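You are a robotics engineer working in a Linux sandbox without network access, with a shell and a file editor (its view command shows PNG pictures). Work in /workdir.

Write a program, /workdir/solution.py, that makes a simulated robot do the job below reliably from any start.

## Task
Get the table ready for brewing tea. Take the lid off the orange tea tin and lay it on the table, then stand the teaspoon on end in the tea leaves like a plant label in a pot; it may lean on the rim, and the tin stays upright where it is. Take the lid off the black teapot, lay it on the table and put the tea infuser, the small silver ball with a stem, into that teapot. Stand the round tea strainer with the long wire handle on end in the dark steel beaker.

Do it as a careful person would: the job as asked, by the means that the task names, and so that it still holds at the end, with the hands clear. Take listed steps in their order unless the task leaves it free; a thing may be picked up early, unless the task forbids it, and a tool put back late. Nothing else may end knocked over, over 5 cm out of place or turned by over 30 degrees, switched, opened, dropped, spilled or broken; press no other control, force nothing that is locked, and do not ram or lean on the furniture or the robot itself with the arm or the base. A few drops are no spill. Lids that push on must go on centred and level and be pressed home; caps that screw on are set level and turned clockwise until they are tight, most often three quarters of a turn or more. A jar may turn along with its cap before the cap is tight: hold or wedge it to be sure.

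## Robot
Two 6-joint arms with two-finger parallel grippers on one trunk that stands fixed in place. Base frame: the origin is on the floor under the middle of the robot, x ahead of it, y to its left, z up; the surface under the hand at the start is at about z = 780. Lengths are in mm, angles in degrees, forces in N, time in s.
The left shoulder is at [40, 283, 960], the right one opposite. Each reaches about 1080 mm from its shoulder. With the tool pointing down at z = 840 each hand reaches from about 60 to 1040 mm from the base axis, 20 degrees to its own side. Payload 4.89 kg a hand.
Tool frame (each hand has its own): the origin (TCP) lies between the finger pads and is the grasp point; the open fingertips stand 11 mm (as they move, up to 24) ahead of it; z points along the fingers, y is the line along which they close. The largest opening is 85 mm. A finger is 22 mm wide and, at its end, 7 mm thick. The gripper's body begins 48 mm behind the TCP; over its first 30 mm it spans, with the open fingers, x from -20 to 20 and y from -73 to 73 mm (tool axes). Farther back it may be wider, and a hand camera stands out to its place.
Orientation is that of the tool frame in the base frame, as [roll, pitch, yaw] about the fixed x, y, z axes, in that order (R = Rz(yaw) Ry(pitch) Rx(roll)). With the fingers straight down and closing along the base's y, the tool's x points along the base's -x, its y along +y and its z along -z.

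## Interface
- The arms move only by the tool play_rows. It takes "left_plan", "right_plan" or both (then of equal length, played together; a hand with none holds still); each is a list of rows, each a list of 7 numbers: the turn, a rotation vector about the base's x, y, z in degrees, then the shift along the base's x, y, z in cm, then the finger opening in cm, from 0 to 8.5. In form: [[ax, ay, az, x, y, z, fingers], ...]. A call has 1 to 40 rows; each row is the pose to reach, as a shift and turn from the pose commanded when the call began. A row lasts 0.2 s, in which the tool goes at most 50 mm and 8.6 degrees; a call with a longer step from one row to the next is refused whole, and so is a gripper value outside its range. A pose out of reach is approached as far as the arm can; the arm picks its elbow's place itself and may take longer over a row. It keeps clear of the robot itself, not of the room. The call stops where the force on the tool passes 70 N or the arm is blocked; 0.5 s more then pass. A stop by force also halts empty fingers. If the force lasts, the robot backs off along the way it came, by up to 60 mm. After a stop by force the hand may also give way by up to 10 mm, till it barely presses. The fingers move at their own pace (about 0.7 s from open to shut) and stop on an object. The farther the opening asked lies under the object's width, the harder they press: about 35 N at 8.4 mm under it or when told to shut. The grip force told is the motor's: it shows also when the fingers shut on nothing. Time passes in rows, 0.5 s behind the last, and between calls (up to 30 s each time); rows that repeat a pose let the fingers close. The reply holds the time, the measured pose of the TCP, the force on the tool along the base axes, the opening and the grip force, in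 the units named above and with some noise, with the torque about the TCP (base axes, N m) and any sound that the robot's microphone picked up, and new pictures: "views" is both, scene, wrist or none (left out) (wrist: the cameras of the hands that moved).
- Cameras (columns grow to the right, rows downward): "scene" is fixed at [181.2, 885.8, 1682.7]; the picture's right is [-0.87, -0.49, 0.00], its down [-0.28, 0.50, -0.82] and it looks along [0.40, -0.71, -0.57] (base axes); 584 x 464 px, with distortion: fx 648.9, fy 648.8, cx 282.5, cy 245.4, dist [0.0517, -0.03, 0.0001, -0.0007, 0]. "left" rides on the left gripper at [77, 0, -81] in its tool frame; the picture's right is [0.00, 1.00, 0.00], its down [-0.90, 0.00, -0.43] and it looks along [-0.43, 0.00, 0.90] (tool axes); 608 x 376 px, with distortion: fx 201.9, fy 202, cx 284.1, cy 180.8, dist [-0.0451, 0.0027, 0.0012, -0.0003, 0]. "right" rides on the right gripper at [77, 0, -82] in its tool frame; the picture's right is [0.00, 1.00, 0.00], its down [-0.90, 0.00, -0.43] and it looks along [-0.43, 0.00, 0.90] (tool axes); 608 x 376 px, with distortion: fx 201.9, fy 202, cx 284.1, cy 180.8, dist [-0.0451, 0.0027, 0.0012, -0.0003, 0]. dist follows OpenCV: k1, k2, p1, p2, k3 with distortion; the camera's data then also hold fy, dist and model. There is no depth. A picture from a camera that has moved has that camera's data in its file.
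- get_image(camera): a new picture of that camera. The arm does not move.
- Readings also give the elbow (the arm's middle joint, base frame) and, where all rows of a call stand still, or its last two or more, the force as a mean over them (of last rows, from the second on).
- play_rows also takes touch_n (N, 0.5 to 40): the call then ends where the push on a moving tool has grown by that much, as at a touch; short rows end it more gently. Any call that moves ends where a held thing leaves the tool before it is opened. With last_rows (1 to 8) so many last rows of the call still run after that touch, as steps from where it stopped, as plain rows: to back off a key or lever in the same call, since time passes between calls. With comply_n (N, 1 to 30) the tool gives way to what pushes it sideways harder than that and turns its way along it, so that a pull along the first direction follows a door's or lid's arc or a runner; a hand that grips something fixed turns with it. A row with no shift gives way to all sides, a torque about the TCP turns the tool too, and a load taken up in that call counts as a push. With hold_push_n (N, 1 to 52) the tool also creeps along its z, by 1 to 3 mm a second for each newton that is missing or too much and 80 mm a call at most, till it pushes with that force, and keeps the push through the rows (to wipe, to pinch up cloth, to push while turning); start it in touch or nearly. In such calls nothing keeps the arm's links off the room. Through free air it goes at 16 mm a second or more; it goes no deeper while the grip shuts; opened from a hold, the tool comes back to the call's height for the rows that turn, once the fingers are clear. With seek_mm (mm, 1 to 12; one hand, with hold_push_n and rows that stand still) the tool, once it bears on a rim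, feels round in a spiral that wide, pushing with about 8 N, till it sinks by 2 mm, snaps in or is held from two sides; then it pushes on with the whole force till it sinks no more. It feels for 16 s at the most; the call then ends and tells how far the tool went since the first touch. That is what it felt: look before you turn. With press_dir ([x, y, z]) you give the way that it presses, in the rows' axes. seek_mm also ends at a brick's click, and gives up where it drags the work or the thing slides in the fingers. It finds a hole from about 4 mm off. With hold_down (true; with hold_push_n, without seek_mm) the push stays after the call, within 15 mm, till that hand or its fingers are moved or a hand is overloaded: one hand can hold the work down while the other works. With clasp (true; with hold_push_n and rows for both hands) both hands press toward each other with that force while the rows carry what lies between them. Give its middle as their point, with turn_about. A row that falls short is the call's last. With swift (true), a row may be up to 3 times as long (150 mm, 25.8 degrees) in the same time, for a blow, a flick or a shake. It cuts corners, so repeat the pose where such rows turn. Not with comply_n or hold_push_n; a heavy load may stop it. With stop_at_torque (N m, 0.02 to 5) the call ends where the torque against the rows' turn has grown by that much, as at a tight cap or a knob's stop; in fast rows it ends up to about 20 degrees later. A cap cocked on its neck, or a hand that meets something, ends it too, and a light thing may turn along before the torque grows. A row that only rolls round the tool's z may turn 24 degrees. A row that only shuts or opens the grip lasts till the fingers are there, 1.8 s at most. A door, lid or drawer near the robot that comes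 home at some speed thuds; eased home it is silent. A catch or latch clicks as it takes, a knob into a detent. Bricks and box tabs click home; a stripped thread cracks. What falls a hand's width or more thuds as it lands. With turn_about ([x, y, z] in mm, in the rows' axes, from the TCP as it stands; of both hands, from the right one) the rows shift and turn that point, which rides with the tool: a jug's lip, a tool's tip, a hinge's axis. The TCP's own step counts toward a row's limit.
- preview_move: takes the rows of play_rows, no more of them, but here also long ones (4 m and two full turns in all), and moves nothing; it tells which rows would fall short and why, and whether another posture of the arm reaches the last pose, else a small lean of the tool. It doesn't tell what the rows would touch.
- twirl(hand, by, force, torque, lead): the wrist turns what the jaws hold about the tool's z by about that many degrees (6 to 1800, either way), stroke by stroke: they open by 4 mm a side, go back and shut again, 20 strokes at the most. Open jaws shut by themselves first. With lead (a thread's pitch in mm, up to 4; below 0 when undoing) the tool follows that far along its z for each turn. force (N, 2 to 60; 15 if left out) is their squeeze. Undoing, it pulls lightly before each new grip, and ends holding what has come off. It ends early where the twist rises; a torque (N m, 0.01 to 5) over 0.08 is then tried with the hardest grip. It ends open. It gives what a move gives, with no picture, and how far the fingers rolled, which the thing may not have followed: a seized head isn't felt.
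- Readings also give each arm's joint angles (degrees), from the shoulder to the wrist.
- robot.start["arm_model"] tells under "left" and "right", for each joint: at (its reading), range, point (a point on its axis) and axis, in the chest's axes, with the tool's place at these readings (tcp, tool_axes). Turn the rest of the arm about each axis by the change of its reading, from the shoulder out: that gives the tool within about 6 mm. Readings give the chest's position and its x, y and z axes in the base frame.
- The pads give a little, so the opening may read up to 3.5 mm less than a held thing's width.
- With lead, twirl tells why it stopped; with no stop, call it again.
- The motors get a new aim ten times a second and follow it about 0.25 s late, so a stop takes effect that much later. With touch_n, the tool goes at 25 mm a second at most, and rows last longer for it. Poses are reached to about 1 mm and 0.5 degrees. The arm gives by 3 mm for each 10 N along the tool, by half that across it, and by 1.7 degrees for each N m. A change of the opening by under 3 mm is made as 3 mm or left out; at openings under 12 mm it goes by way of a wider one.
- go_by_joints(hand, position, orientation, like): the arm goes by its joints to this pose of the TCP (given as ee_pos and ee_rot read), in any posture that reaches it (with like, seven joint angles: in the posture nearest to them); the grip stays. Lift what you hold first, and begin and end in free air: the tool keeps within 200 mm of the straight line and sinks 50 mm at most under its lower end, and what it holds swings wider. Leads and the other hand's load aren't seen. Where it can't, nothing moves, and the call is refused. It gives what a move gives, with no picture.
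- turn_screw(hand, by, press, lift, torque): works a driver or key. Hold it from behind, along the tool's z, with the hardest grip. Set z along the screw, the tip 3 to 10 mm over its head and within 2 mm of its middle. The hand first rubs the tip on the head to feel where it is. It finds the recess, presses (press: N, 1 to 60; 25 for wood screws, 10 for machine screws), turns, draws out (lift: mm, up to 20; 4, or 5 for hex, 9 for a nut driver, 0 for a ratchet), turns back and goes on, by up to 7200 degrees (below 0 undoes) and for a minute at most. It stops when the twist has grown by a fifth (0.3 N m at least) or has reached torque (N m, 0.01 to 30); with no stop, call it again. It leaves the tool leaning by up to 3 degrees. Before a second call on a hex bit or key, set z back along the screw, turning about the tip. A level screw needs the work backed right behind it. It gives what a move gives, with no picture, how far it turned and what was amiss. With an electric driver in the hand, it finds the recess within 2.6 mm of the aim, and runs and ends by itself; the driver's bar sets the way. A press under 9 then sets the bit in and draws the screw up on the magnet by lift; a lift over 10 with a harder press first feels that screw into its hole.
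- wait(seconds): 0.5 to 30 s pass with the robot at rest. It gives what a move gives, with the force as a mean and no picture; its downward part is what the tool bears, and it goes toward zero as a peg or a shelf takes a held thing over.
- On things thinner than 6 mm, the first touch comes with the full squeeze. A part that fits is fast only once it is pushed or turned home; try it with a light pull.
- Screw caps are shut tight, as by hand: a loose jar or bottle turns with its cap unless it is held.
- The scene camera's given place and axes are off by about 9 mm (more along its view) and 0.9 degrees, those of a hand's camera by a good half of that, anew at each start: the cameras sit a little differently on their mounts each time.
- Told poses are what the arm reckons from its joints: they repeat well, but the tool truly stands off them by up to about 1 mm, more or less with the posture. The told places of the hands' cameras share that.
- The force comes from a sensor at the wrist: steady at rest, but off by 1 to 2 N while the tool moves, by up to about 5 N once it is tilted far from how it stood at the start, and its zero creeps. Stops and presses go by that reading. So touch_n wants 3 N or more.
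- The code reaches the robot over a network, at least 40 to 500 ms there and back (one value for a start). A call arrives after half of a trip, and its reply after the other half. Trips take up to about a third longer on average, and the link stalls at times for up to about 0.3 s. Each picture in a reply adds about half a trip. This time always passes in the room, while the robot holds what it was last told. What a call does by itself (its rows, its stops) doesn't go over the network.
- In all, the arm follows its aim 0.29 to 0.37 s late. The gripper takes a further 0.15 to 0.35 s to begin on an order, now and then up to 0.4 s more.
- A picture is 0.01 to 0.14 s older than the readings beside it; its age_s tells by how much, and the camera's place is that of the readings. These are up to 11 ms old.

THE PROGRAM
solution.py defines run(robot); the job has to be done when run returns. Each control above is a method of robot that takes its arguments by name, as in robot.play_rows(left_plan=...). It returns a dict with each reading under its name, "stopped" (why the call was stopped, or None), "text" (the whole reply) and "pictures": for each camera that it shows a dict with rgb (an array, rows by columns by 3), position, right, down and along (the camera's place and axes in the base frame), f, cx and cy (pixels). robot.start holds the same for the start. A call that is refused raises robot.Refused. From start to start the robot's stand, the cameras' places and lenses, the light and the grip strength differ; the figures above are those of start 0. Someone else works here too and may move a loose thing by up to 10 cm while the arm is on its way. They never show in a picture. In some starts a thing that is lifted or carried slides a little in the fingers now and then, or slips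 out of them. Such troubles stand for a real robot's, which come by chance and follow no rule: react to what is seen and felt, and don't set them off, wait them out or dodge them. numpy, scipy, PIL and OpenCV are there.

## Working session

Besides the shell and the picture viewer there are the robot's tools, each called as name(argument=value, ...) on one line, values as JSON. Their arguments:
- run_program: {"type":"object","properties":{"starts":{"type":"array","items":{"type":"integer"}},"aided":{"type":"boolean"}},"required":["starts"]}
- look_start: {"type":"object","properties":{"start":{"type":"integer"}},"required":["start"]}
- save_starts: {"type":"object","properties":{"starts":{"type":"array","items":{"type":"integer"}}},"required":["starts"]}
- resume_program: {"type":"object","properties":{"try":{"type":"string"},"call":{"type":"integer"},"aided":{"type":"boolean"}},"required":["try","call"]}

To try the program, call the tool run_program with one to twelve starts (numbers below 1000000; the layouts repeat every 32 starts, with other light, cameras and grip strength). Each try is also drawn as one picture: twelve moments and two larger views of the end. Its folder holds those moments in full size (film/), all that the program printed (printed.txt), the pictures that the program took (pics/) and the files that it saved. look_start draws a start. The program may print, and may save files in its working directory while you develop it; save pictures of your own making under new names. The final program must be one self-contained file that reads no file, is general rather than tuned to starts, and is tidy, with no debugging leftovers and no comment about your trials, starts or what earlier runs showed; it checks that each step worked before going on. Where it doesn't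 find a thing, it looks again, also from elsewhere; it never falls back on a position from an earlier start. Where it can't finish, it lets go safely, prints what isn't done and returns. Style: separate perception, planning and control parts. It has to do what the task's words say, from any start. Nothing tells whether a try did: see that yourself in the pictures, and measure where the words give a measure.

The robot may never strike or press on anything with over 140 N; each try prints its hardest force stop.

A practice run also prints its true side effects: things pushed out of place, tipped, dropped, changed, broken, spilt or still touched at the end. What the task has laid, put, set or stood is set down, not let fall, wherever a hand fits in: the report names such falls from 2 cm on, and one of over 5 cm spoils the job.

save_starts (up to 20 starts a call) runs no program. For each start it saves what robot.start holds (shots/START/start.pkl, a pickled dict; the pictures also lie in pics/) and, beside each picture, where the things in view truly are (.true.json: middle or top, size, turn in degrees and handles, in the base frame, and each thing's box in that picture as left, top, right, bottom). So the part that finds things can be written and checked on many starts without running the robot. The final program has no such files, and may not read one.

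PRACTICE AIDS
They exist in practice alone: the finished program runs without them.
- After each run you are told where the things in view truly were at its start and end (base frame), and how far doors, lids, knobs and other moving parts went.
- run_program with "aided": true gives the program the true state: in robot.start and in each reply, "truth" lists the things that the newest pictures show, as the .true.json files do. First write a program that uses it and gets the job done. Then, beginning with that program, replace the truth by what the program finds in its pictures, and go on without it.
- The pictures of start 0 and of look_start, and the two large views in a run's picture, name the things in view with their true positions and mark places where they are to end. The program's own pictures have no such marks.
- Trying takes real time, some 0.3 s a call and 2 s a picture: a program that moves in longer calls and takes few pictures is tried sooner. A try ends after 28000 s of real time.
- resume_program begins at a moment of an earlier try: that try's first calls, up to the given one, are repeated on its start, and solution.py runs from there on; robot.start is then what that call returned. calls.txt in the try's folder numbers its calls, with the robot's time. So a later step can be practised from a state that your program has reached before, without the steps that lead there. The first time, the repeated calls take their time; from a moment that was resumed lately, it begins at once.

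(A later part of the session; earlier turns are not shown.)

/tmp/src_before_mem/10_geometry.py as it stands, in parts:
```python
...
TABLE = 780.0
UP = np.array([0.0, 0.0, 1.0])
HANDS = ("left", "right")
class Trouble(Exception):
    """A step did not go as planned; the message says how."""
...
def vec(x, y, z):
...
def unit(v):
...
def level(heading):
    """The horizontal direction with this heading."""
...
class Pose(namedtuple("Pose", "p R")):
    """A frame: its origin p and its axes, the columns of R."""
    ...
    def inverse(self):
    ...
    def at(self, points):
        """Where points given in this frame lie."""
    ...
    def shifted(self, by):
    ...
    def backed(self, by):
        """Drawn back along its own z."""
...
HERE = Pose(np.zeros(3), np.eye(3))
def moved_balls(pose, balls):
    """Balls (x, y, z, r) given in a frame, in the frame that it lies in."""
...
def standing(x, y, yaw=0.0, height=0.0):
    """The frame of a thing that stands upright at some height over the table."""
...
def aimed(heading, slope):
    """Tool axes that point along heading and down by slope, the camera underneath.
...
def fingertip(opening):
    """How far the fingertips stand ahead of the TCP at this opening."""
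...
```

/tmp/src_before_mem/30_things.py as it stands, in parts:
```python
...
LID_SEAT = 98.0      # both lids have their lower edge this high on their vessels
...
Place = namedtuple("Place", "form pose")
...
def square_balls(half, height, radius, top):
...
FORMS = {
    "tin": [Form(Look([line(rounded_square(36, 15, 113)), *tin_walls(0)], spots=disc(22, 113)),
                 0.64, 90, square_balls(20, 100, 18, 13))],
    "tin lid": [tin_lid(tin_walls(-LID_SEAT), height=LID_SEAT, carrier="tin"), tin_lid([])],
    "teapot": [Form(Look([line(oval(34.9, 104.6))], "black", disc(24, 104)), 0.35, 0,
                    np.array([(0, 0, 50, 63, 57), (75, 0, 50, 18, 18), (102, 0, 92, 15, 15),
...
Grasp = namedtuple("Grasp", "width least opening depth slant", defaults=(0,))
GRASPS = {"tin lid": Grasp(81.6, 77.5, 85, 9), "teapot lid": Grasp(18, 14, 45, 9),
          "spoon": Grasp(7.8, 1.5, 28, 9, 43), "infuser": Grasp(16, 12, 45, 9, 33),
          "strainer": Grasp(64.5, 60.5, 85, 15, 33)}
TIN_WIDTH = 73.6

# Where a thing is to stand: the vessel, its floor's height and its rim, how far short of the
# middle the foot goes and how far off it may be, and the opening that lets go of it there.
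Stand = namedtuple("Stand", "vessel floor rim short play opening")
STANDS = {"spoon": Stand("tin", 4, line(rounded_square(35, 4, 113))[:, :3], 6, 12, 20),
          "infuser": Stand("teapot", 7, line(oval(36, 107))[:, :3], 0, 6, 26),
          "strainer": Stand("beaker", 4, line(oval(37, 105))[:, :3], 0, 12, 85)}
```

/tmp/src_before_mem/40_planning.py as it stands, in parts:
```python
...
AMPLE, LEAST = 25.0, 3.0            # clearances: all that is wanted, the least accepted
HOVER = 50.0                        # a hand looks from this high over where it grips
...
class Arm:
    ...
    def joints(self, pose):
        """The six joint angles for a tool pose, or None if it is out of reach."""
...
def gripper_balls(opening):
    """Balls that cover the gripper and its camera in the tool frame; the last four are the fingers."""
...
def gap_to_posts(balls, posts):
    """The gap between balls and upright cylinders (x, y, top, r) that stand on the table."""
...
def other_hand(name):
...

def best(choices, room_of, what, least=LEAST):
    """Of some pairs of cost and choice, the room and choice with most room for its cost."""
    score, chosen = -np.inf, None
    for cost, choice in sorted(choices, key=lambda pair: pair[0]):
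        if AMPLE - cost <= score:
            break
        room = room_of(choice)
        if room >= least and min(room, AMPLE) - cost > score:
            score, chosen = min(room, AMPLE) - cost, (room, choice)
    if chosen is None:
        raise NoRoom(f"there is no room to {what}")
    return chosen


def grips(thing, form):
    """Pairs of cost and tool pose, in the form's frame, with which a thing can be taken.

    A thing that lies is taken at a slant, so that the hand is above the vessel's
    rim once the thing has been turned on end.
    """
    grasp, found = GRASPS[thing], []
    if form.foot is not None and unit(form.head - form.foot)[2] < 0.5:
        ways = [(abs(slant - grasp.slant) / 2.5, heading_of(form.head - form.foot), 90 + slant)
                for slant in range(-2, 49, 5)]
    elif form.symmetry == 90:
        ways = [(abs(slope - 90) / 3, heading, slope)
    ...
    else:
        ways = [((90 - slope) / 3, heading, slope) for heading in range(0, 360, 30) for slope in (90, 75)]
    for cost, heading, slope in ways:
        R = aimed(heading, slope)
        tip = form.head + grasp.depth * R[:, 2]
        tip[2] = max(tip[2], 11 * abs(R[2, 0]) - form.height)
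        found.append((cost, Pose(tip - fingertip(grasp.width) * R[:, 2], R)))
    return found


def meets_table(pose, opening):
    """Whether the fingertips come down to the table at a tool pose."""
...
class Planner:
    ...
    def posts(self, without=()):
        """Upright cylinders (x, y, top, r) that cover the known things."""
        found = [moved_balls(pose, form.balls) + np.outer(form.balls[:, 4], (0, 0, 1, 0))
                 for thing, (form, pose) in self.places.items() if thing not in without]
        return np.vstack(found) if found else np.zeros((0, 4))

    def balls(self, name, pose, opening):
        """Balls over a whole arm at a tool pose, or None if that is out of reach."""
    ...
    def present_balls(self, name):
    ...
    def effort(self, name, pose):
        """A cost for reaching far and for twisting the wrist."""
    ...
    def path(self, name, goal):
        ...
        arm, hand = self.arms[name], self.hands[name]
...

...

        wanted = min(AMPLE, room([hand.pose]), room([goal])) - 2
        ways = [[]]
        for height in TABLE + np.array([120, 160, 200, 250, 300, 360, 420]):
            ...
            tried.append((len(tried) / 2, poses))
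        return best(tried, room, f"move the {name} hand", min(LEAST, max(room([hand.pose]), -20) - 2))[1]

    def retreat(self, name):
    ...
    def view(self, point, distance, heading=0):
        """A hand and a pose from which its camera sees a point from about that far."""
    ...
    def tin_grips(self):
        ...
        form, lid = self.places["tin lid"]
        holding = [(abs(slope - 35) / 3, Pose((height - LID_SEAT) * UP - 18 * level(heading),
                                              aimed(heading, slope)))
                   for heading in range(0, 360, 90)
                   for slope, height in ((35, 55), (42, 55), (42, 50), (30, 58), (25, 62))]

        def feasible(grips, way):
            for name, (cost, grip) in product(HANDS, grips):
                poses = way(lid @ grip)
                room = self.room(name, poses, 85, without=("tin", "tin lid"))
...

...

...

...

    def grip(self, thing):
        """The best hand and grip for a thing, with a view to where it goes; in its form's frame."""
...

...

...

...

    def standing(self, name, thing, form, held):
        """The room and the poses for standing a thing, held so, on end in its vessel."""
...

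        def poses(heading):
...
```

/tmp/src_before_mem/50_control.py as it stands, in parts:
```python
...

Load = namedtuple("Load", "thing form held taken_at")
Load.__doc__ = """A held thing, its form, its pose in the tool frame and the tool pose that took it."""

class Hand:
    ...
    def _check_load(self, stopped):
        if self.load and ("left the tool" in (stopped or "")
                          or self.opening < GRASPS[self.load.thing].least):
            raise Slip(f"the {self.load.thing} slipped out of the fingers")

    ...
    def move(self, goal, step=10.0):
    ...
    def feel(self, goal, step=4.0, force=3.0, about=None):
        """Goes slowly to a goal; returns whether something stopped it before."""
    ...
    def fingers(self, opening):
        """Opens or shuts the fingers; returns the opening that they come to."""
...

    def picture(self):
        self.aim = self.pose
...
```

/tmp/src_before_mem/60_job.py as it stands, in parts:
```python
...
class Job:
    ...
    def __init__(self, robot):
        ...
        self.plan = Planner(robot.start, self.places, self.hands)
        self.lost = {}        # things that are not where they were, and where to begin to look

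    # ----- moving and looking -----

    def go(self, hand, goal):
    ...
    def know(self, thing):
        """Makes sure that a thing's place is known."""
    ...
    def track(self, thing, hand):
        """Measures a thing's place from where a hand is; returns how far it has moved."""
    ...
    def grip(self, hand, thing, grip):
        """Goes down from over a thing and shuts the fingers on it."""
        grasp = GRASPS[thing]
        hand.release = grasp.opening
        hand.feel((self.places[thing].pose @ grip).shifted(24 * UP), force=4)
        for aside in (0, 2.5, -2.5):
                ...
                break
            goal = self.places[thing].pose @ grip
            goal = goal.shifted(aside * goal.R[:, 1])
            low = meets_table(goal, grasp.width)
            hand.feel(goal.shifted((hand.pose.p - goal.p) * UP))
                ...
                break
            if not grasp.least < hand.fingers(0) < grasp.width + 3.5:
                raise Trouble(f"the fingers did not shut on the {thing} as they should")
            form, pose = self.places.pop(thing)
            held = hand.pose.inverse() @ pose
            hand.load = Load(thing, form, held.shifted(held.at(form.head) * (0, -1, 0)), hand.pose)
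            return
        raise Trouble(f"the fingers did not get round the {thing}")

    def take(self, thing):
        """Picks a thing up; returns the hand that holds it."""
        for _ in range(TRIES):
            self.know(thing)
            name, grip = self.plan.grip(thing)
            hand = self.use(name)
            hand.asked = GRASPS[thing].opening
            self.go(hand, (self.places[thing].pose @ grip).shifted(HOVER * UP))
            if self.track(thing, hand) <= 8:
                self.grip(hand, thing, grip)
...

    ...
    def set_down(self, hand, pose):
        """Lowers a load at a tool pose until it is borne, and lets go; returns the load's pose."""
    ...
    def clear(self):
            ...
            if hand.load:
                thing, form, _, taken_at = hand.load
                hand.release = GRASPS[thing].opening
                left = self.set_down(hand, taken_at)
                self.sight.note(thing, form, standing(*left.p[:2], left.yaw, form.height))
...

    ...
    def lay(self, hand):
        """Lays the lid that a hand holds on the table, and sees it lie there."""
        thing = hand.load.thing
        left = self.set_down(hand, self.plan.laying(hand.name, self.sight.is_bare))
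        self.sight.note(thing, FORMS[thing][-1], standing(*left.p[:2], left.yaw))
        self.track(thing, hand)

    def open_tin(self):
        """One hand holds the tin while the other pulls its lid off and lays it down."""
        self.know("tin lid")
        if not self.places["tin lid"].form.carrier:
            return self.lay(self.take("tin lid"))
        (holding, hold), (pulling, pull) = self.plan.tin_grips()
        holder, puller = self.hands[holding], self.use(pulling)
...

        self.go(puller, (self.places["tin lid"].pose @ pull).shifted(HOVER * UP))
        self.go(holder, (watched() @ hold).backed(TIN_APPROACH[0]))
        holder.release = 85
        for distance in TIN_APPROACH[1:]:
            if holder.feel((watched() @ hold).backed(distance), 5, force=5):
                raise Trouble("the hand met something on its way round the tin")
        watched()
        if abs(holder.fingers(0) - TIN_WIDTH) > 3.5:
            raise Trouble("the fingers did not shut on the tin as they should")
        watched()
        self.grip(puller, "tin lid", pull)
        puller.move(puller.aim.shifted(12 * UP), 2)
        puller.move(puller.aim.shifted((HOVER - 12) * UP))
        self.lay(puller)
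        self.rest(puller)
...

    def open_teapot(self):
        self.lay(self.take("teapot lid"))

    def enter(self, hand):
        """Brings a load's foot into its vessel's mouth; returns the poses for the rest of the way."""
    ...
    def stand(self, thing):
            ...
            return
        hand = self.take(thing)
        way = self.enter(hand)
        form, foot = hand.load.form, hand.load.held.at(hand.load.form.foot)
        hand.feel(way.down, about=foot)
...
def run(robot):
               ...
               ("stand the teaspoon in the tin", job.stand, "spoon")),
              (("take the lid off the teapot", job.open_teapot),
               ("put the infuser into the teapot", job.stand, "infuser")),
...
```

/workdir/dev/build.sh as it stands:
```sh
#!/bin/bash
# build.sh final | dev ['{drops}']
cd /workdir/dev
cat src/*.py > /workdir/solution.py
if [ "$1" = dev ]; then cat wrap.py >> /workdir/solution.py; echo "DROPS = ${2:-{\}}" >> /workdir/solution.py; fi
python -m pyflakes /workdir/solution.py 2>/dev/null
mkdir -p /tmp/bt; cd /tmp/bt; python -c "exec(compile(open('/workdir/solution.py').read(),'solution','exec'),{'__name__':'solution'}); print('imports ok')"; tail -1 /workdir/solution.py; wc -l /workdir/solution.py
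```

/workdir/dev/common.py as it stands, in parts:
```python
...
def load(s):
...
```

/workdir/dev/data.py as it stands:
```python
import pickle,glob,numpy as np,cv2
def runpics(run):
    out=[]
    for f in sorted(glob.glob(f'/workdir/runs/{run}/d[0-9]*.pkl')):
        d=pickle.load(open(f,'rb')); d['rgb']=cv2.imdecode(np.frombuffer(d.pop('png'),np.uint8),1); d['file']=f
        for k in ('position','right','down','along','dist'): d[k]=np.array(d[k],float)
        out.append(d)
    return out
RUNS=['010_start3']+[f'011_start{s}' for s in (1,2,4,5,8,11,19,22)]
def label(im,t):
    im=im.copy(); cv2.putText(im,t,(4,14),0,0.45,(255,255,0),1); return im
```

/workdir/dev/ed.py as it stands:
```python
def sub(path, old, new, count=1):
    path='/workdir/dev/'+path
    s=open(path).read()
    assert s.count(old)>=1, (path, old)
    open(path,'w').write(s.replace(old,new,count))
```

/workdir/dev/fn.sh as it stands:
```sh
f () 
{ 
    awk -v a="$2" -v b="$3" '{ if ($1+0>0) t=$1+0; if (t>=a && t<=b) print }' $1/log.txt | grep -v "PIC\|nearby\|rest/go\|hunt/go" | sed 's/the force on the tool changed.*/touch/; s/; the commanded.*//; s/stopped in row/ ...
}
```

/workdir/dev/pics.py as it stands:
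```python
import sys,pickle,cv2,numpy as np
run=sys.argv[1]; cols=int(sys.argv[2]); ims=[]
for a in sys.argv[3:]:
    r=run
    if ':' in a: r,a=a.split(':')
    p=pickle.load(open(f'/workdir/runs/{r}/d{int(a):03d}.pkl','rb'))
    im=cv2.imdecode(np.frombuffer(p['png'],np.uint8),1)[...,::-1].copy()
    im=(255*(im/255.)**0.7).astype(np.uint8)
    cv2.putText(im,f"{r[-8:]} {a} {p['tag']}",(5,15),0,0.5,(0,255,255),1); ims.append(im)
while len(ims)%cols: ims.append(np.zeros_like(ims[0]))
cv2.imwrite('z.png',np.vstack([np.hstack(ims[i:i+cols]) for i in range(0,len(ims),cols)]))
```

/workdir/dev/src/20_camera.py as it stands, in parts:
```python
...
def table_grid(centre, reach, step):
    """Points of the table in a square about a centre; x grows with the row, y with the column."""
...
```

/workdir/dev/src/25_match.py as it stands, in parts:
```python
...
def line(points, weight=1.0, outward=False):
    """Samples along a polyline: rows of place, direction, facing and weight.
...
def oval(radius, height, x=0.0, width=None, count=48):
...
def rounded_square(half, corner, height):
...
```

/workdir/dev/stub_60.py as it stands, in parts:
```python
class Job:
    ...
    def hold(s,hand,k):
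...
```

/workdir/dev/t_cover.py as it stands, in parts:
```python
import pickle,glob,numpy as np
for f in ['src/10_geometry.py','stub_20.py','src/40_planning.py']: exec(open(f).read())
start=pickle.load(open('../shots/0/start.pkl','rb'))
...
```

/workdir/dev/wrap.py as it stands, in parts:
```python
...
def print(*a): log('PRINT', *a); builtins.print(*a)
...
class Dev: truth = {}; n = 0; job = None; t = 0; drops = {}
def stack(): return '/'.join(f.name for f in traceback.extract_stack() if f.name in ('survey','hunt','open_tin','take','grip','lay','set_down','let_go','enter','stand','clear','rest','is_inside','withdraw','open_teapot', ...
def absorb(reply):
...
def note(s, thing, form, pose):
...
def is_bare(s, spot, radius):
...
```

```bash
cd /workdir/runs; . ../dev/fn.sh; echo 26; f 020_start26 312 324 | cut -c1-190; echo 40; f 020_start40 92 124 | cut -c1-190; echo 41; f 020_start41 125 160 | cut -c1-190; cd ../dev; python carries.py 020 | grep SLIP; python pics.py 020_start26 3 53 020_start27:30 020_start27:46 020_start34:30 020_start38:29 020_start38:53 020_start41:21 020_start40:21 020_start41:43
```

```text
26
 314.1 r stand/take/grip/fingers n3 at [ 600.9 -149.5  896.4] e [-0.1 -0.1  0. ] w 16.0 F [0.  0.7 0.5] 
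 316.1 r stand/take/move n6 at [ 600.3 -149.4  946.5] e [-0.7  0.   0.1] w 16.0 F [ 1.4  1.  -0.1] 
 317.9 r stand/enter/go n10 at [ 643.1 -146.7 1038.3] e [-137.7    3.5   -5.1] w 0.0 F [ 0.3  1.2 -0.1] STOP row 5 (right hand): the held thing left the tool
PRINT Trouble: the infuser slipped out of the fingers.
 322.7 r clear/let_go/fingers n3 at [ 643.  -146.8 1038.1] e [-0.1 -0.1 -0.2] w 44.9 F [0.2 1.  0.1] 
40
  94.2 l open_tin/move n5 at [830.7 155.2 929.3] e [ 2.   6.2 -8.5] w 29.1 F [ 1.2 16.6 17.6] STOP the held thing left the tool
PRINT Trouble: the tin lid slipped out of the fingers.
 100.2 l clear/let_go/fingers n3 at [831.5 159.  931.9] e [0.8 3.8 2.6] w 84.9 F [0.1 0.7 0. ] 
 102.3 l clear/let_go/move n7 at [829.  147.9 979.1] e [ -2.2 -10.3 -12.8] w 84.9 F [0.8 1.  0. ] 
PRINT Trouble: the left hand stopped on its way: it fell short.
 103.7 l clear/let_go/fingers n3 at [829.  148.  978.9] e [ 0.   0.1 -0.2] w 84.9 F [ 0.8  1.6 -0.3] 
 105.8 l clear/let_go/move n7 at [ 828.7  147.8 1039.4] e [-0.5 -0.3  0.3] w 84.9 F [0.4 0.9 0. ] 
 114.5 r clear/let_go/fingers n3 at [810.9 149.4 829.9] e [-0.4  0.2 -0.1] w 85.2 F [-0.7  1.7 -0.9] 
 116.9 r clear/let_go/move n8 at [766.3 148.5 870. ] e [-0.4  0.1 -0.1] w 85.2 F [-0.5  1.2 -0.6] 
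41
   note tin lid[1] [965.9 210.9 780. ] yaw 30.6 err [ 0.9 -1.1  0. ] yaw -59.0
   find tin lid True 0.57 reach 60 cpu 0.3
 132.0 l open_tin/take/go n22 at [951.4 214.  939.8] e [ 0.3 -0.  -0.1] w 85.2 F [ 0.9  0.9 -0.4] 
 134.7 l open_tin/take/go n10 at [965.7 210.8 843.6] e [ 0.2  0.2 -0.2] w 85.2 F [0.4 1.  0.3] 
   note tin lid[1] [965. 210. 780.] yaw 32.3 err [-0. -2.  0.] yaw -59.0
 137.3 l open_tin/take/grip/feel n8 at [965.2 210.  820.1] e [0.7 0.2 2.3] w 85.2 F [0.1 0.8 3.4] 
   note tin lid[1] [965.3 210.  780. ] yaw 31.6 err [ 0.3 -2.   0. ] yaw -59.0
 138.6 l open_tin/take/grip/feel n2 at [965.  209.7 820.1] e [0.1 0.  0. ] w 85.2 F [1.8 0.2 3.5] 
 139.7 l open_tin/take/grip/feel n9 at [964.4 209.9 820.1] e [-0.5  0.2 29.3] w 85.2 F [0.6 0.2 2.4] STOP row 2 (left hand): touch
 140.9 l open_tin/take/grip/move n2 at [964.8 209.2 819.8] e [-0.1 -0.5  2. ] w 85.2 F [0.1 1.4 5.5] 
   note tin lid[1] [965. 210. 780.] yaw 31.0 err [-0. -2.  0.] yaw -59.0
 142.2 l open_tin/take/grip/feel n2 at [966.3 208.5 820.7] e [0.5 0.9 0.9] w 85.2 F [0.7 1.6 4.8] 
 143.3 l open_tin/take/grip/feel n9 at [966.1 208.6 820.6] e [ 0.3  1.  29.8] w 85.2 F [ 0.8 -0.5  0.8] STOP row 3 (left hand): touch
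 144.4 l open_tin/take/grip/move n2 at [965.7 207.8 820.4] e [-0.1  0.2  2.6] w 85.2 F [0.3 2.5 5. ] 
   note tin lid[1] [965.3 210.  780. ] yaw 31.3 err [ 0.3 -2.   0. ] yaw -59.0
 145.7 l open_tin/take/grip/feel n3 at [965.3 208.  820.3] e [ 1.7 -3.8 -0.1] w 85.2 F [0.6 0.8 0.7] STOP row 3 (left hand): touch
 146.8 l open_tin/take/grip/feel n9 at [965.3 208.1 820.4] e [ 1.7 -3.7 29.6] w 85.2 F [-0.1  1.2  1.2] STOP row 3 (left hand): touch
 148.0 l open_tin/take/grip/move n2 at [962.9 211.2 819.9] e [-0.7 -0.6  2.1] w 85.2 F [ 2.1 -1.1  5.5] 
PRINT Trouble: the fingers did not get round the tin lid.
 149.3 l clear/let_go/fingers n3 at [963.1 211.2 820. ] e [0.2 0.  0.1] w 85.2 F [ 1.3 -1.1  4.3] 
 151.7 l clear/let_go/move n8 at [955.6 206.4 876.5] e [ 1.4  0.3 -2.5] w 85.2 F [0.9 0.2 0. ] 
PRINT Trouble: there is no room to take the tin lid.
PRINT Trouble: there is no room to take the tin lid.
PRINT Trouble: there is no room to take the tin lid.
PRINT Trouble: there is no room to take the tin lid.
PRINT Trouble: there is no room to take the tin lid.
PRINT Trouble: there is no room to take the tin lid.
   tin lid    w81.6 t90+10 calls 3  SLIP dz 25 open_tin/lay/set_down/go w0.0 []/9
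   spoon      w8.1 t176+9 calls 2  SLIP dz 241 stand/enter/go w0.0 []/22
   teapot lid w17.9 t260+8 calls 2  SLIP dz 42 open_teapot/lay/set_down/go w0.0 []/9
   infuser    w16.0 t314+4 calls 2  SLIP dz 142 stand/enter/go w0.0 ['5']/10
   tin lid    w81.6 t85+13 calls 4 down+30.9 SLIP dz -67 open_tin/lay/set_down/feel w0.0 []/12
   spoon      w7.9 t161+8 calls 2  SLIP dz 236 stand/enter/go w0.0 []/22
   strainer   w64.9 t257+10 calls 2  SLIP dz 159 stand/enter/go w0.0 []/14
   spoon      w8.0 t140+4 calls 2  SLIP dz 170 stand/enter/go w0.0 ['4']/22
   spoon      w8.0 t174+6 calls 1  SLIP dz 19 stand/take/move w0.0 []/6
   teapot lid w18.0 t258+12 calls 3 down+15.7 SLIP dz -82 open_teapot/lay/set_down/feel w0.0 []/12
   strainer   w64.3 t359+8 calls 2  SLIP dz 120 stand/enter/go w0.0 []/14
   tin lid    w81.6 t88+12 calls 4 down+31.2 SLIP dz -67 open_tin/lay/set_down/feel w0.0 []/12
   spoon      w8.0 t163+10 calls 2  SLIP dz 219 stand/enter/go w0.0 []/22
   infuser    w16.0 t228+10 calls 3 [ 1.4 -1.  -0.5] SLIP dz 148 stand/enter/move w0.0 []/2
   spoon      w8.0 t130+12 calls 3  SLIP dz 264 stand/enter/go w0.0 []/5
   teapot lid w18.1 t208+11 calls 3 down-0.3 SLIP dz -98 open_teapot/lay/set_down/feel w18.1 []/12
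   strainer   w64.4 t301+9 calls 2  SLIP dz 188 stand/enter/go w0.0 []/14
   tin lid    w81.6 t97+6 calls 1  SLIP dz 10 open_tin/move w81.6 []/7
   teapot lid w18.0 t269+11 calls 3 down+19.4 SLIP dz -79 open_teapot/lay/set_down/feel w0.0 []/12
   strainer   w64.4 t369+12 calls 3 [-0.7 -1.6  0.2] SLIP dz 256 stand/enter/move w0.0 []/4
   tin lid    w81.9 t86+8 calls 2  SLIP dz 41 open_tin/move w29.1 []/5
   infuser    w15.9 t386+5 calls 1  SLIP dz 40 stand/take/move w0.0 []/6
   strainer   w64.5 t450+10 calls 2  SLIP dz 254 stand/enter/go w0.0 []/13
   tin lid    w81.9 t87+10 calls 3  SLIP dz 17 open_tin/lay/set_down/go w0.0 []/9
   strainer   w64.5 t230+14 calls 4 [-0.4  0.5  0.9] SLIP dz 235 stand/enter/feel w0.0 []/12
```

View /workdir/dev/z.png

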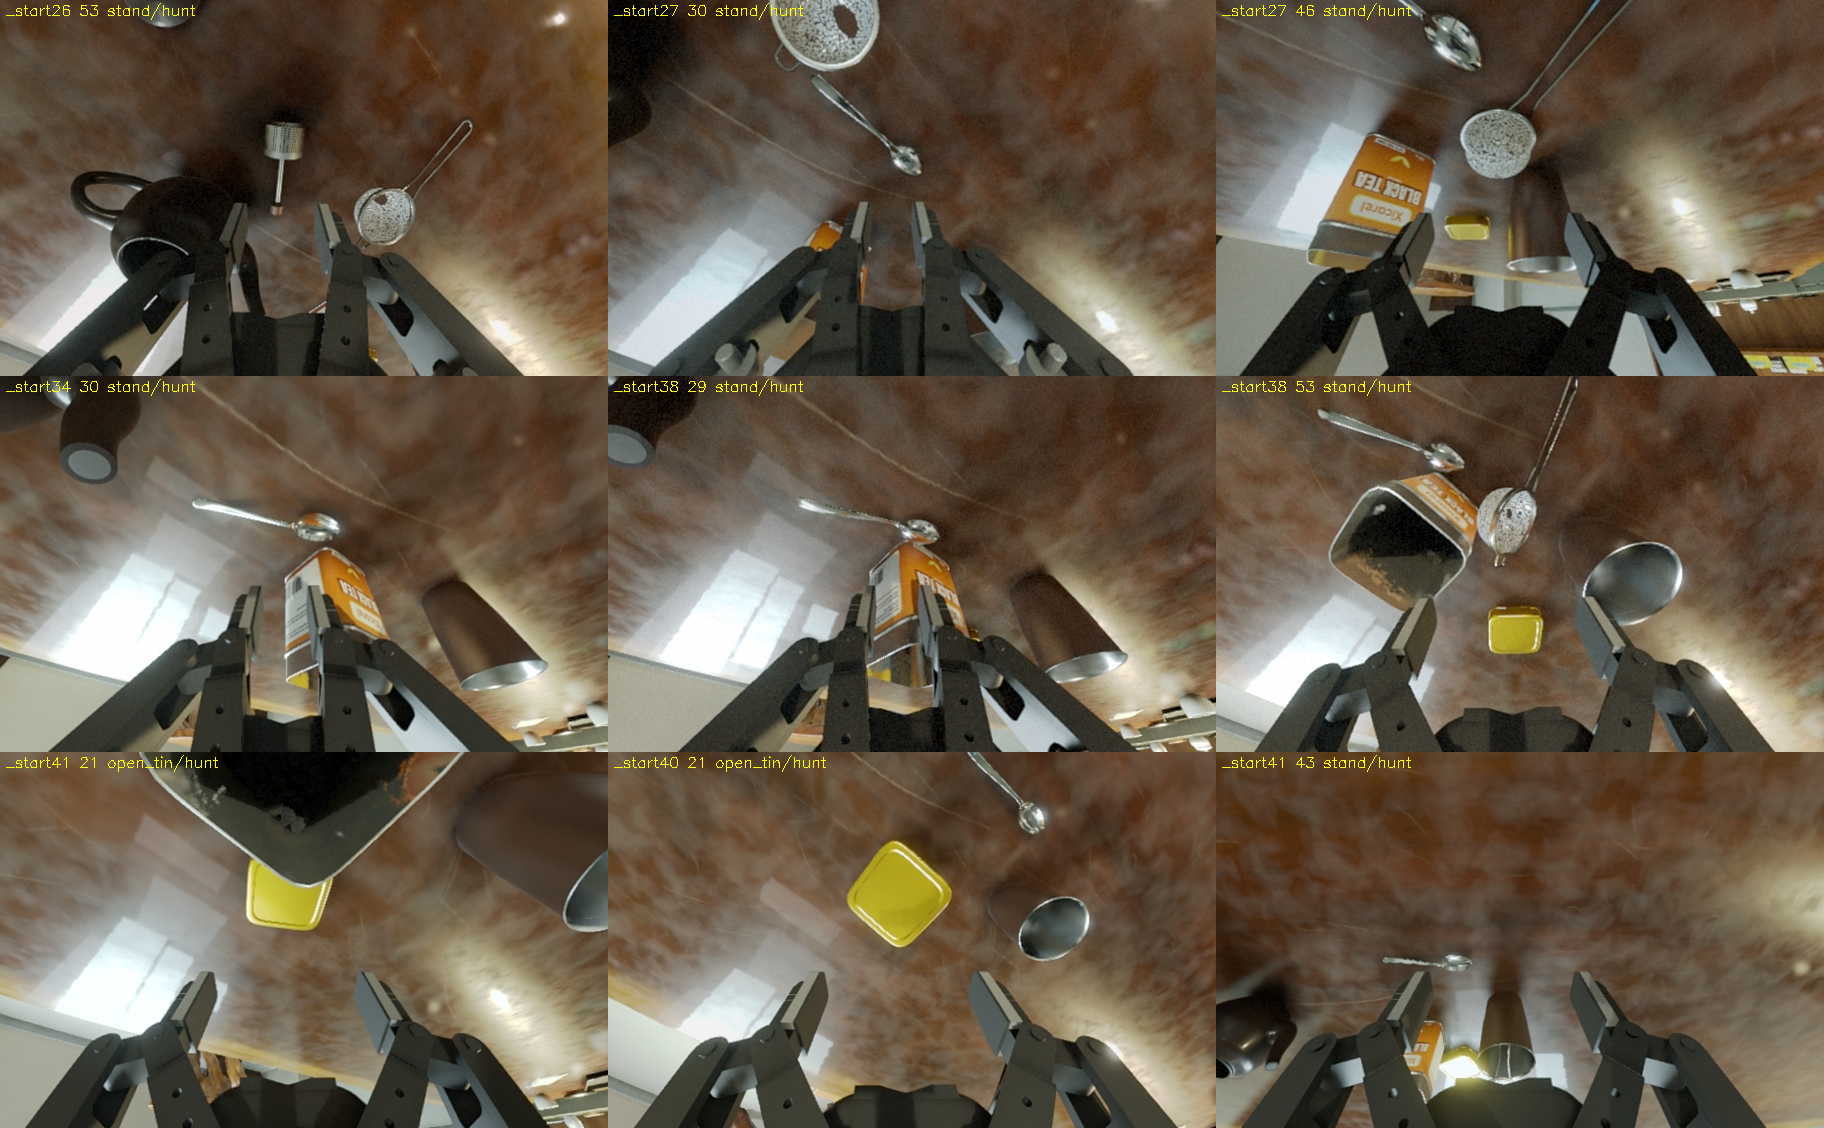

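```bash
cd /workdir/dev; cat > t_41.py <<'E'
from lib import *
P=runpics('020_start41')
for i in (21,22,23,24):
    p=P[i]; tp,tR,op,q=p['tool']['left']; T=Pose(tp,tR); print(i,p['tag'],tp,tR.round(2).tolist(),{k:(v[0],v[1].round()) for k,v in p['places'].items() if 'tin' in k})
T=Pose(*P[23]['tool']['left'][:2]); f=FORMS['tin'][0]; q=Pose(*P[23]['places']['tin'][1:]) if 'tin' in P[23]['places'] else standing(881,147)
posts=moved_balls(q,f.balls)+np.outer(f.balls[:,4],(0,0,1,0))
for b in moved_balls(T,gripper_balls(85)): print(b.round(),round(gap_to_posts(b[None],posts),1))
print(T.inverse().at(standing(881,147).at(rounded_square(36,15,113)))[::2].round())
E
python t_41.py; python pics.py 020_start41 2 22 23
```

```text
21 open_tin/hunt [966.2 210.1 904. ] [[-0.74, -0.64, 0.21], [-0.62, 0.77, 0.17], [-0.27, -0.0, -0.96]] {'tin': (0, array([880., 144., 780.])), 'tin lid': (1, array([967., 210., 780.]))}
22 open_tin/take [965.7 210.8 843.6] [[0.85, 0.51, 0.16], [0.5, -0.86, 0.09], [0.18, 0.01, -0.98]] {'tin': (0, array([880., 144., 780.])), 'tin lid': (1, array([966., 211., 780.]))}
23 open_tin/take/grip [965.2 210.  820.1] [[0.83, 0.54, 0.14], [0.53, -0.84, 0.09], [0.17, 0.0, -0.99]] {'tin': (0, array([880., 144., 780.])), 'tin lid': (1, array([965., 210., 780.]))}
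24 open_tin/take/grip [964.8 209.2 819.8] [[0.84, 0.52, 0.15], [0.51, -0.85, 0.09], [0.17, 0.0, -0.99]] {'tin': (0, array([880., 144., 780.])), 'tin lid': (1, array([965., 210., 780.]))}
[948. 199. 938.  42.] 19.3
[952. 202. 909.  38.] 10.9
[946. 219. 885.  22.] 31.6
[965. 189. 885.  22.] 29.9
[1021.  245.  928.   21.] 110.9
[995. 229. 936.  12.] 94.4
[927. 256. 863.  19.] 58.7
[926. 251. 881.  19.] 53.8
[925. 246. 903.  18.] 50.3
[991. 156. 863.  19.] 54.5
[986. 157. 881.  19.] 49.6
[981. 159. 903.  18.] 46.1
[940. 250. 820.  11.] 65.3
[937. 249. 837.  11.] 62.9
[991. 170. 820.  11.] 62.0
[988. 168. 837.  11.] 59.5
[[ -50.   10.  -83.]
 [ -48.    2.  -82.]
 [ -49.   -5.  -82.]
 [ -54.  -11.  -83.]
 [ -93.  -35.  -90.]
 [-101.  -35.  -91.]
 [-107.  -32.  -93.]
 [-132.    7.  -97.]
 [-134.   14.  -97.]
 [-133.   22.  -97.]
 [-127.   27.  -96.]
 [ -89.   52.  -89.]
 [ -81.   52.  -88.]
 [ -75.   48.  -87.]
 [ -50.   10.  -83.]]
```

View /workdir/dev/z.png

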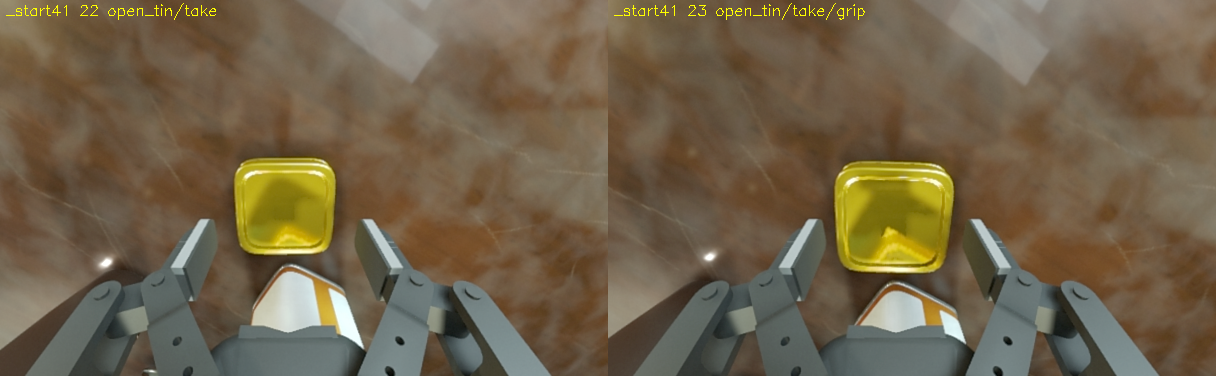

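```bash
cd /workdir/dev; cp -r src /tmp/src_before_spare; python - <<'E'
from ed import sub
t='src/30_things.py'; p='src/40_planning.py'; c='src/50_control.py'; j='src/60_job.py'
sub(t,'square_balls(20, 100, 18, 13)','square_balls(25, 100, 15, 13)')
sub(t,'"infuser": Grasp(16, 12, 45, 9, 33)','"infuser": Grasp(16, 12, 45, 18, 33)')
sub(t,'line(oval(36, 107))[:, :3], 0, 6, 26)','line(oval(36, 107))[:, :3], 0, 6, 23)')
sub(p,'''def grips(thing, form):
    """Pairs of cost and tool pose, in the form's frame, with which a thing can be taken.
''','''Grip = namedtuple("Grip", "pose grasp")
Grip.__doc__ = """A tool pose in a form's frame, and how the fingers go round the thing there."""


def grip_at(form, point, R, grasp):
    """The grip that reaches past a point of a form, but not into the table."""
    tip = point + grasp.depth * R[:, 2]
    tip[2] = max(tip[2], 11 * abs(R[2, 0]) - form.height)
    return Grip(Pose(tip - fingertip(grasp.width) * R[:, 2], R), grasp)


def lies(form):
    return form.foot is not None and unit(form.head - form.foot)[2] < 0.5


def grips(thing, form):
    """Pairs of cost and grip with which a thing can be taken by its head.
''')
sub(p,'''    grasp, found = GRASPS[thing], []
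    if form.foot is not None and unit(form.head - form.foot)[2] < 0.5:
''','''    grasp = GRASPS[thing]
    if lies(form):
''')
sub(p,'''    for cost, heading, slope in ways:
        R = aimed(heading, slope)
        tip = form.head + grasp.depth * R[:, 2]
        tip[2] = max(tip[2], 11 * abs(R[2, 0]) - form.height)
        found.append((cost, Pose(tip - fingertip(grasp.width) * R[:, 2], R)))
    return found
''','''    return [(cost, grip_at(form, form.head, aimed(heading, slope), grasp)) for cost, heading, slope in ways]


def spare_grips(form):
    """Pairs of cost and grip anywhere along a thing; best near its middle, with it in the camera's view."""
    middle, found = middle_of(form), []
    for (*point, radius, _), heading, slope in product(form.balls, (0, 180), range(45, 136, 15)):
        grasp = Grasp(2 * radius, 1.5, min(2 * radius + 14, 85), 12)
        hidden = max(0, (middle - point) @ level(heading))
        cost = np.linalg.norm(middle - point) / 10 + hidden / 5 + abs(slope - 90) / 8
        found.append((cost, grip_at(form, point, aimed(heading, slope), grasp)))
    return found


def middle_of(form):
    """The middle of what a form covers of the table."""
    ends = form.balls[:, :2] - form.balls[:, 3:4], form.balls[:, :2] + form.balls[:, 3:4]
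    return vec(*(ends[0].min(axis=0) + ends[1].max(axis=0)) / 2, 0)
''')
sub(p,'''        """Upright cylinders (x, y, top, r) that cover the known things."""
        found = [moved_balls(pose, form.balls) + np.outer(form.balls[:, 4], (0, 0, 1, 0))
                 for thing, (form, pose) in self.places.items() if thing not in without]
        return np.vstack(found) if found else np.zeros((0, 4))
''','''        """Upright cylinders (x, y, top, r) that cover the known things, and where lost ones may stand."""
        found = [moved_balls(pose, form.balls) + np.outer(form.balls[:, 4], (0, 0, 1, 0))
                 for thing, (form, pose) in self.places.items() if thing not in without]
        known = [*self.places, *(hand.load.thing for hand in self.hands.values() if hand.load)]
        found += [(*self.places[stand.vessel].pose.p[:2], TABLE + stand.top, 70)
                  for thing, stand in STANDS.items() if thing not in known and stand.vessel in self.places]
        return np.vstack(found) if found else np.zeros((0, 4))
''')
sub(t,'''# Where a thing is to stand: the vessel, its floor's height and its rim, how far short of the
# middle the foot goes and how far off it may be, and the opening that lets go of it there.
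Stand = namedtuple("Stand", "vessel floor rim short play opening")
STANDS = {"spoon": Stand("tin", 4, line''','''# Where a thing is to stand: the vessel, the heights of the thing's foot and top in it, its rim,
# how far short of the middle the foot goes and how far off it may be, and the opening that
# lets go of it there.
Stand = namedtuple("Stand", "vessel floor top rim short play opening")
STANDS = {"spoon": Stand("tin", 4, 150, line''')
sub(t,'Stand("teapot", 7, line','Stand("teapot", 7, 118, line')
sub(t,'Stand("beaker", 4, line','Stand("beaker", 4, 190, line')
sub(p,'''        holding = [(abs(slope - 35) / 3, Pose((height - LID_SEAT) * UP - 18 * level(heading),
                                              aimed(heading, slope)))
''','''        holding = [(abs(slope - 35) / 3,
                    Grip(Pose((height - LID_SEAT) * UP - 18 * level(heading), aimed(heading, slope)),
                         GRASPS["tin"]))
''')
sub(p,'poses = way(lid @ grip)','poses = way(lid @ grip.pose)')
sub(t,'''GRASPS = {"tin lid": Grasp(81.6, 77.5, 85, 9), "teapot lid": Grasp(18, 14, 45, 9),
          "spoon": Grasp(7.8, 1.5, 28, 9, 43), "infuser": Grasp(16, 12, 45, 18, 33),
          "strainer": Grasp(64.5, 60.5, 85, 15, 33)}
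TIN_WIDTH = 73.6
''','''GRASPS = {"tin": Grasp(73.6, 70, 85, 0), "tin lid": Grasp(81.6, 77.5, 85, 9),
          "teapot lid": Grasp(18, 14, 45, 9), "spoon": Grasp(7.8, 1.5, 28, 9, 43),
          "infuser": Grasp(16, 12, 45, 18, 33), "strainer": Grasp(64.5, 60.5, 85, 15, 33)}
''')
s=open(p).read(); a=s.index('    def grip(self, thing):'); b=s.index('    def standing(self, name, thing, form, held):')
s=s[:a]+'''    def grip(self, thing, place, spare=False):
        """The best hand and grip for a thing at a place; with a view to where it goes, unless spare."""
        def room(choice):
            name, grip = choice
            pose = place.pose @ grip.pose
            least = self.room(name, [pose, pose.shifted(HOVER * UP)], grip.grasp.opening,
                              without=(thing, place.form.carrier))
            if least < LEAST or spare or thing not in STANDS:
                return least
            return min(least, room_of(self.standing, name, thing, place.form, grip.pose.inverse()))

        ways = spare_grips(place.form) if spare else grips(thing, place.form)
        choices = [(cost + self.effort(name, place.pose @ grip.pose), (name, grip))
                   for name, (cost, grip) in product(HANDS, ways)]
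        return best(choices, room, f"take the {thing}")

    def laying(self, name, is_bare):
        """The tool pose that lays a hand's load on the nearest free spot of the table."""
        hand, posts = self.hands[name], self.posts()
        thing, form, held = hand.load[:3]
        now, middle = hand.pose @ held, middle_of(form)
        radius = (np.linalg.norm(form.balls[:, :2] - middle[:2], axis=1) + form.balls[:, 3]).max()
        spots = table_grid(now.at(middle), 400, 20)[..., :2].reshape(-1, 2)
        among = ((spots > posts[:, :2].min(axis=0) + (min(radius, 55), radius - 130))
                 & (spots < posts[:, :2].max(axis=0) + 130)).all(axis=1)
        free = (np.linalg.norm(spots[:, None] - posts[:, :2], axis=2) - posts[:, 3]).min(axis=1) - radius
        costs = (np.linalg.norm(spots - now.at(middle)[:2], axis=1) - 3 * np.minimum(free, 70)) / 20
        good, other = among & (free > 35), self.present_balls(other_hand(name))

        def room(lying):
            pose = lying @ held.inverse()
            q = self.arms[name].joints(pose)
            if q is None or abs(q[5] - hand.joints[5]) > 120:
                return -np.inf
            least = self.room(name, [pose.shifted(up * UP) for up in (0, HOVER, 110)], 85, other=other)
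            if least < LEAST or not is_bare(lying.at(middle)[:2], radius + 10):
                return -np.inf
            return min(least, room_of(self.grip, thing, Place(form, lying))) if thing in STANDS else least

        choices = [(cost + abs(swing) / 15, standing(*spot, now.yaw + swing) @ HERE.shifted(-middle))
                   for cost, spot in zip(costs[good], spots[good]) for swing in (0, -40, 40, -80, 80)]
        return best(choices, room, f"lay the {thing} down")[1] @ held.inverse()

'''+s[b:]
open(p,'w').write(s)
sub(p,'def best(choices, room_of, what, least=LEAST):','def best(choices, measure, what, least=LEAST):')
sub(p,'        room = room_of(choice)\n','        room = measure(choice)\n')
sub(p,'''Grip = namedtuple("Grip", "pose grasp")
''','''def room_of(plan, *arguments):
    """The room that a plan finds; minus infinity if it finds none."""
    try:
        return plan(*arguments)[0]
    except NoRoom:
        return -np.inf


Grip = namedtuple("Grip", "pose grasp")
''')
sub(c,'''Load = namedtuple("Load", "thing form held taken_at")
Load.__doc__ = """A held thing, its form, its pose in the tool frame and the tool pose that took it."""''','''Load = namedtuple("Load", "thing form held grasp taken_at")
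Load.__doc__ = """A held thing: its form, its pose in the tool frame, the grasp and tool pose that took it."""''')
sub(c,'''        if self.load and ("left the tool" in (stopped or "")
                          or self.opening < GRASPS[self.load.thing].least):''','''        if self.load and ("left the tool" in (stopped or "") or self.opening < self.load.grasp.least):''')
sub(c,'''    def picture(self):''','''    def shut(self, thing, grasp):
        """Shuts the fingers, and checks by their opening that they hold a thing."""
        if not grasp.least < self.fingers(0) < grasp.width + 3.5:
            raise Trouble(f"the fingers did not shut on the {thing} as they should")

    def picture(self):''')
sub(j,'''        grasp = GRASPS[thing]
        hand.release = grasp.opening
        hand.feel((self.places[thing].pose @ grip).shifted(24 * UP), force=4)''','''        hand.release = grip.grasp.opening
        hand.feel((self.places[thing].pose @ grip.pose).shifted(24 * UP), force=4)''')
sub(j,'goal = self.places[thing].pose @ grip\n','goal = self.places[thing].pose @ grip.pose\n')
sub(j,'meets_table(goal, grasp.width)','meets_table(goal, grip.grasp.width)')
sub(j,'''            if not grasp.least < hand.fingers(0) < grasp.width + 3.5:
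                raise Trouble(f"the fingers did not shut on the {thing} as they should")
''','''            hand.shut(thing, grip.grasp)
''')
sub(j,'''            hand.load = Load(thing, form, held.shifted(held.at(form.head) * (0, -1, 0)), hand.pose)
''','''            held = held.shifted(held.at(form.head) * (0, -1, 0))      # the fingers have centred it
            hand.load = Load(thing, form, held, grip.grasp, hand.pose)
''')
sub(j,'def take(self, thing):','def take(self, thing, spare=False):')
sub(j,'name, grip = self.plan.grip(thing)','name, grip = self.plan.grip(thing, self.places[thing], spare)[1]')
sub(j,'''hand.asked = GRASPS[thing].opening
            self.go(hand, (self.places[thing].pose @ grip).shifted(HOVER * UP))''','''hand.asked = grip.grasp.opening
            self.go(hand, (self.places[thing].pose @ grip.pose).shifted(HOVER * UP))''')
sub(j,'''                thing, form, _, taken_at = hand.load
                hand.release = GRASPS[thing].opening
''','''                thing, form, _, grasp, taken_at = hand.load
                hand.release = grasp.opening
''')
sub(j,'''        """Lays the lid that a hand holds on the table, and sees it lie there."""
        thing = hand.load.thing
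        left = self.set_down(hand, self.plan.laying(hand.name, self.sight.is_bare))
        self.sight.note(thing, FORMS[thing][-1], standing(*left.p[:2], left.yaw))
        self.track(thing, hand)
''','''        """Lays what a hand holds on a free spot of the table, and sees it lie there."""
        thing, form = hand.load[:2]
        left = self.set_down(hand, self.plan.laying(hand.name, self.sight.is_bare))
        self.sight.note(thing, FORMS[thing][-1] if form.carrier else form, standing(*left.p[:2], left.yaw))
        self.track(thing, hand)

    def lay_lid(self, lid):
        """Takes a loose lid and lays it down; one that lies where no hand fits in is left there."""
        self.know(lid)
        if self.places[lid].form.carrier or room_of(self.plan.grip, lid, self.places[lid]) > 2 * LEAST:
            self.lay(self.take(lid))
''')
sub(j,'''        self.know("tin lid")
        if not self.places["tin lid"].form.carrier:
            return self.lay(self.take("tin lid"))
''','''        if not self.tin_is_shut:
            return self.lay_lid("tin lid")
        self.know("tin lid")
''')
sub(j,'''where to begin to look
''','''where to begin to look
        self.tin_is_shut = True
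''')
sub(j,'@ pull).shifted','@ pull.pose).shifted')
sub(j,'@ hold).backed(TIN','@ hold.pose).backed(TIN')
sub(j,'@ hold).backed(dist','@ hold.pose).backed(dist')
sub(j,'''        if abs(holder.fingers(0) - TIN_WIDTH) > 3.5:
            raise Trouble("the fingers did not shut on the tin as they should")
''','''        holder.shut("tin", hold.grasp)
''')
sub(j,'''        puller.move(puller.aim.shifted(12 * UP), 2)
''','''        puller.move(puller.aim.shifted(12 * UP), 2)
        self.tin_is_shut = False
''')
sub(j,'''    def open_teapot(self):
        self.lay(self.take("teapot lid"))

''','')
sub(j,'job.open_teapot)','job.lay_lid, "teapot lid")')
sub(j,'''        hand = self.take(thing)
        way = self.enter(hand)
''','''        self.know(thing)
        if room_of(self.plan.grip, thing, self.places[thing]) < LEAST:
            self.lay(self.take(thing, spare=True))
        hand = self.take(thing)
        way = self.enter(hand)
''')
sub('wrap.py',"'open_teapot'","'lay_lid'")
E
./build.sh dev; cat t_p2.py | head -40
```

```text
imports ok
DROPS = {}
1659 /workdir/solution.py
from t_plan import *
J=layout(-50); del J.places['tin lid']; form,place=J.places['spoon']; rim=J.places['tin'].pose.at(STANDS['spoon'].rim)
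for cost,g in grips('spoon',form)[5:]:
    pose=place@g; r0=J.plan.room('left',[pose,pose.shifted(HOVER*UP)],28,without=('spoon',))
    r,w=J.plan.standing('left','spoon',form,g.inverse())
    x,y,z=w.down.inverse().at(rim).T; o=20; tip=fingertip(o)
    gs=[np.linalg.norm(np.maximum([abs(x) - t, abs(y) - wd, z - fr], 0), axis=0).min() for t,wd,fr in ((11,o/2+11,tip),(11,o/2+17,tip-15),(14,o/2+20,tip-36),(14,o/2+33,tip-40),(20,73,-48))]
    print(cost,desc(pose),round(r0),'|',round(r),desc(w.down),(w.down@g.inverse()).at(form.foot).round(),np.round(gs,1))
```

```bash
cd /workdir/dev; python - <<'E'
from ed import sub
p='src/40_planning.py'; j='src/60_job.py'
sub(j,'''        if not self.tin_is_shut:
            return self.lay_lid("tin lid")
        self.know("tin lid")
''','''        self.know("tin lid")
        if not (self.tin_is_shut and self.places["tin lid"].form.carrier):
            return self.lay_lid("tin lid")
''')
sub(p,'''        wanted = min(AMPLE, room([hand.pose]), room([goal])) - 2
''','''        at_start = max(room([hand.pose]), -60)
        wanted = min(AMPLE, at_start, room([goal])) - 2
''')
sub(p,'''        return best(tried, room, f"move the {name} hand", min(LEAST, max(room([hand.pose]), -20) - 2))[1]
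''','''        owed = max(0, LEAST - at_start)      # the first rows out of a tight spot are let off that much
        return best(tried, lambda poses: min(room(poses[:2]) + owed, room(poses[2:])),
                    f"move the {name} hand", np.clip(at_start - 2, -10, LEAST))[1]
''')
E
./build.sh dev; cat t_plan.py | head -30
```

```text
imports ok
DROPS = {}
1662 /workdir/solution.py
import pickle,glob,numpy as np,time
for f in sorted(glob.glob('src/*.py')): exec(open(f).read())
np.set_printoptions(suppress=True,precision=2,linewidth=200)
start=pickle.load(open('../shots/0/start.pkl','rb'))
class R: start=start
def layout(dx):
    J=Job(R); S=J.sight
    S.note('tin lid',FORMS['tin lid'][0],standing(880+dx,150,0,98)); S.note('teapot lid',FORMS['teapot lid'][0],standing(830+dx,-150,90,98))
    for k,(x,y,yaw) in dict(beaker=(800,300,0),strainer=(675.5,20,0),infuser=(650,-150,0),spoon=(710,227,90)).items(): S.note(k,FORMS[k][0],standing(x+dx,y,yaw))
    return J
def desc(p): z=p.R[:,2]; return f"{p.p.round()} head {heading_of(p.R[:,1])-90:.0f} z{z}"
if __name__=='__main__':
  for dx in (0,-50,-100):
    J=layout(dx); t=time.time()
    (hn,h),(pn,p)=J.plan.tin_grips(); L=J.places['tin lid'].pose
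    print(dx,hn,desc(L@h),pn,desc(L@p),round(time.time()-t,2))
    del J.places['tin lid']
    for k in ('spoon','teapot lid','infuser','strainer'):
        t=time.time(); n,g=J.plan.grip(k); form,pose=J.places.pop(k); s=''
        if k in STANDS: r,w=J.plan.standing(n,k,form,g.inverse()); s=f"room {r:.0f} {desc(w.down)} foot {(w.down@g.inverse()).at(form.foot).round()} rimgap {gap_to_rim(w.down,STANDS[k].opening,J.places[STANDS[k].vessel].pose.at(STANDS[k].rim)):.1f}"
        print('  ',k,n,desc(pose@g),s,round(time.time()-t,2))
    for nm,side in (('left',1),('right',-1)): print([J.plan.arms[nm].joints(Pose(vec(x,side*y,TABLE+h),aimed(side*hd,sl))) is not None for x,y,h,hd,sl in SURVEY])
```

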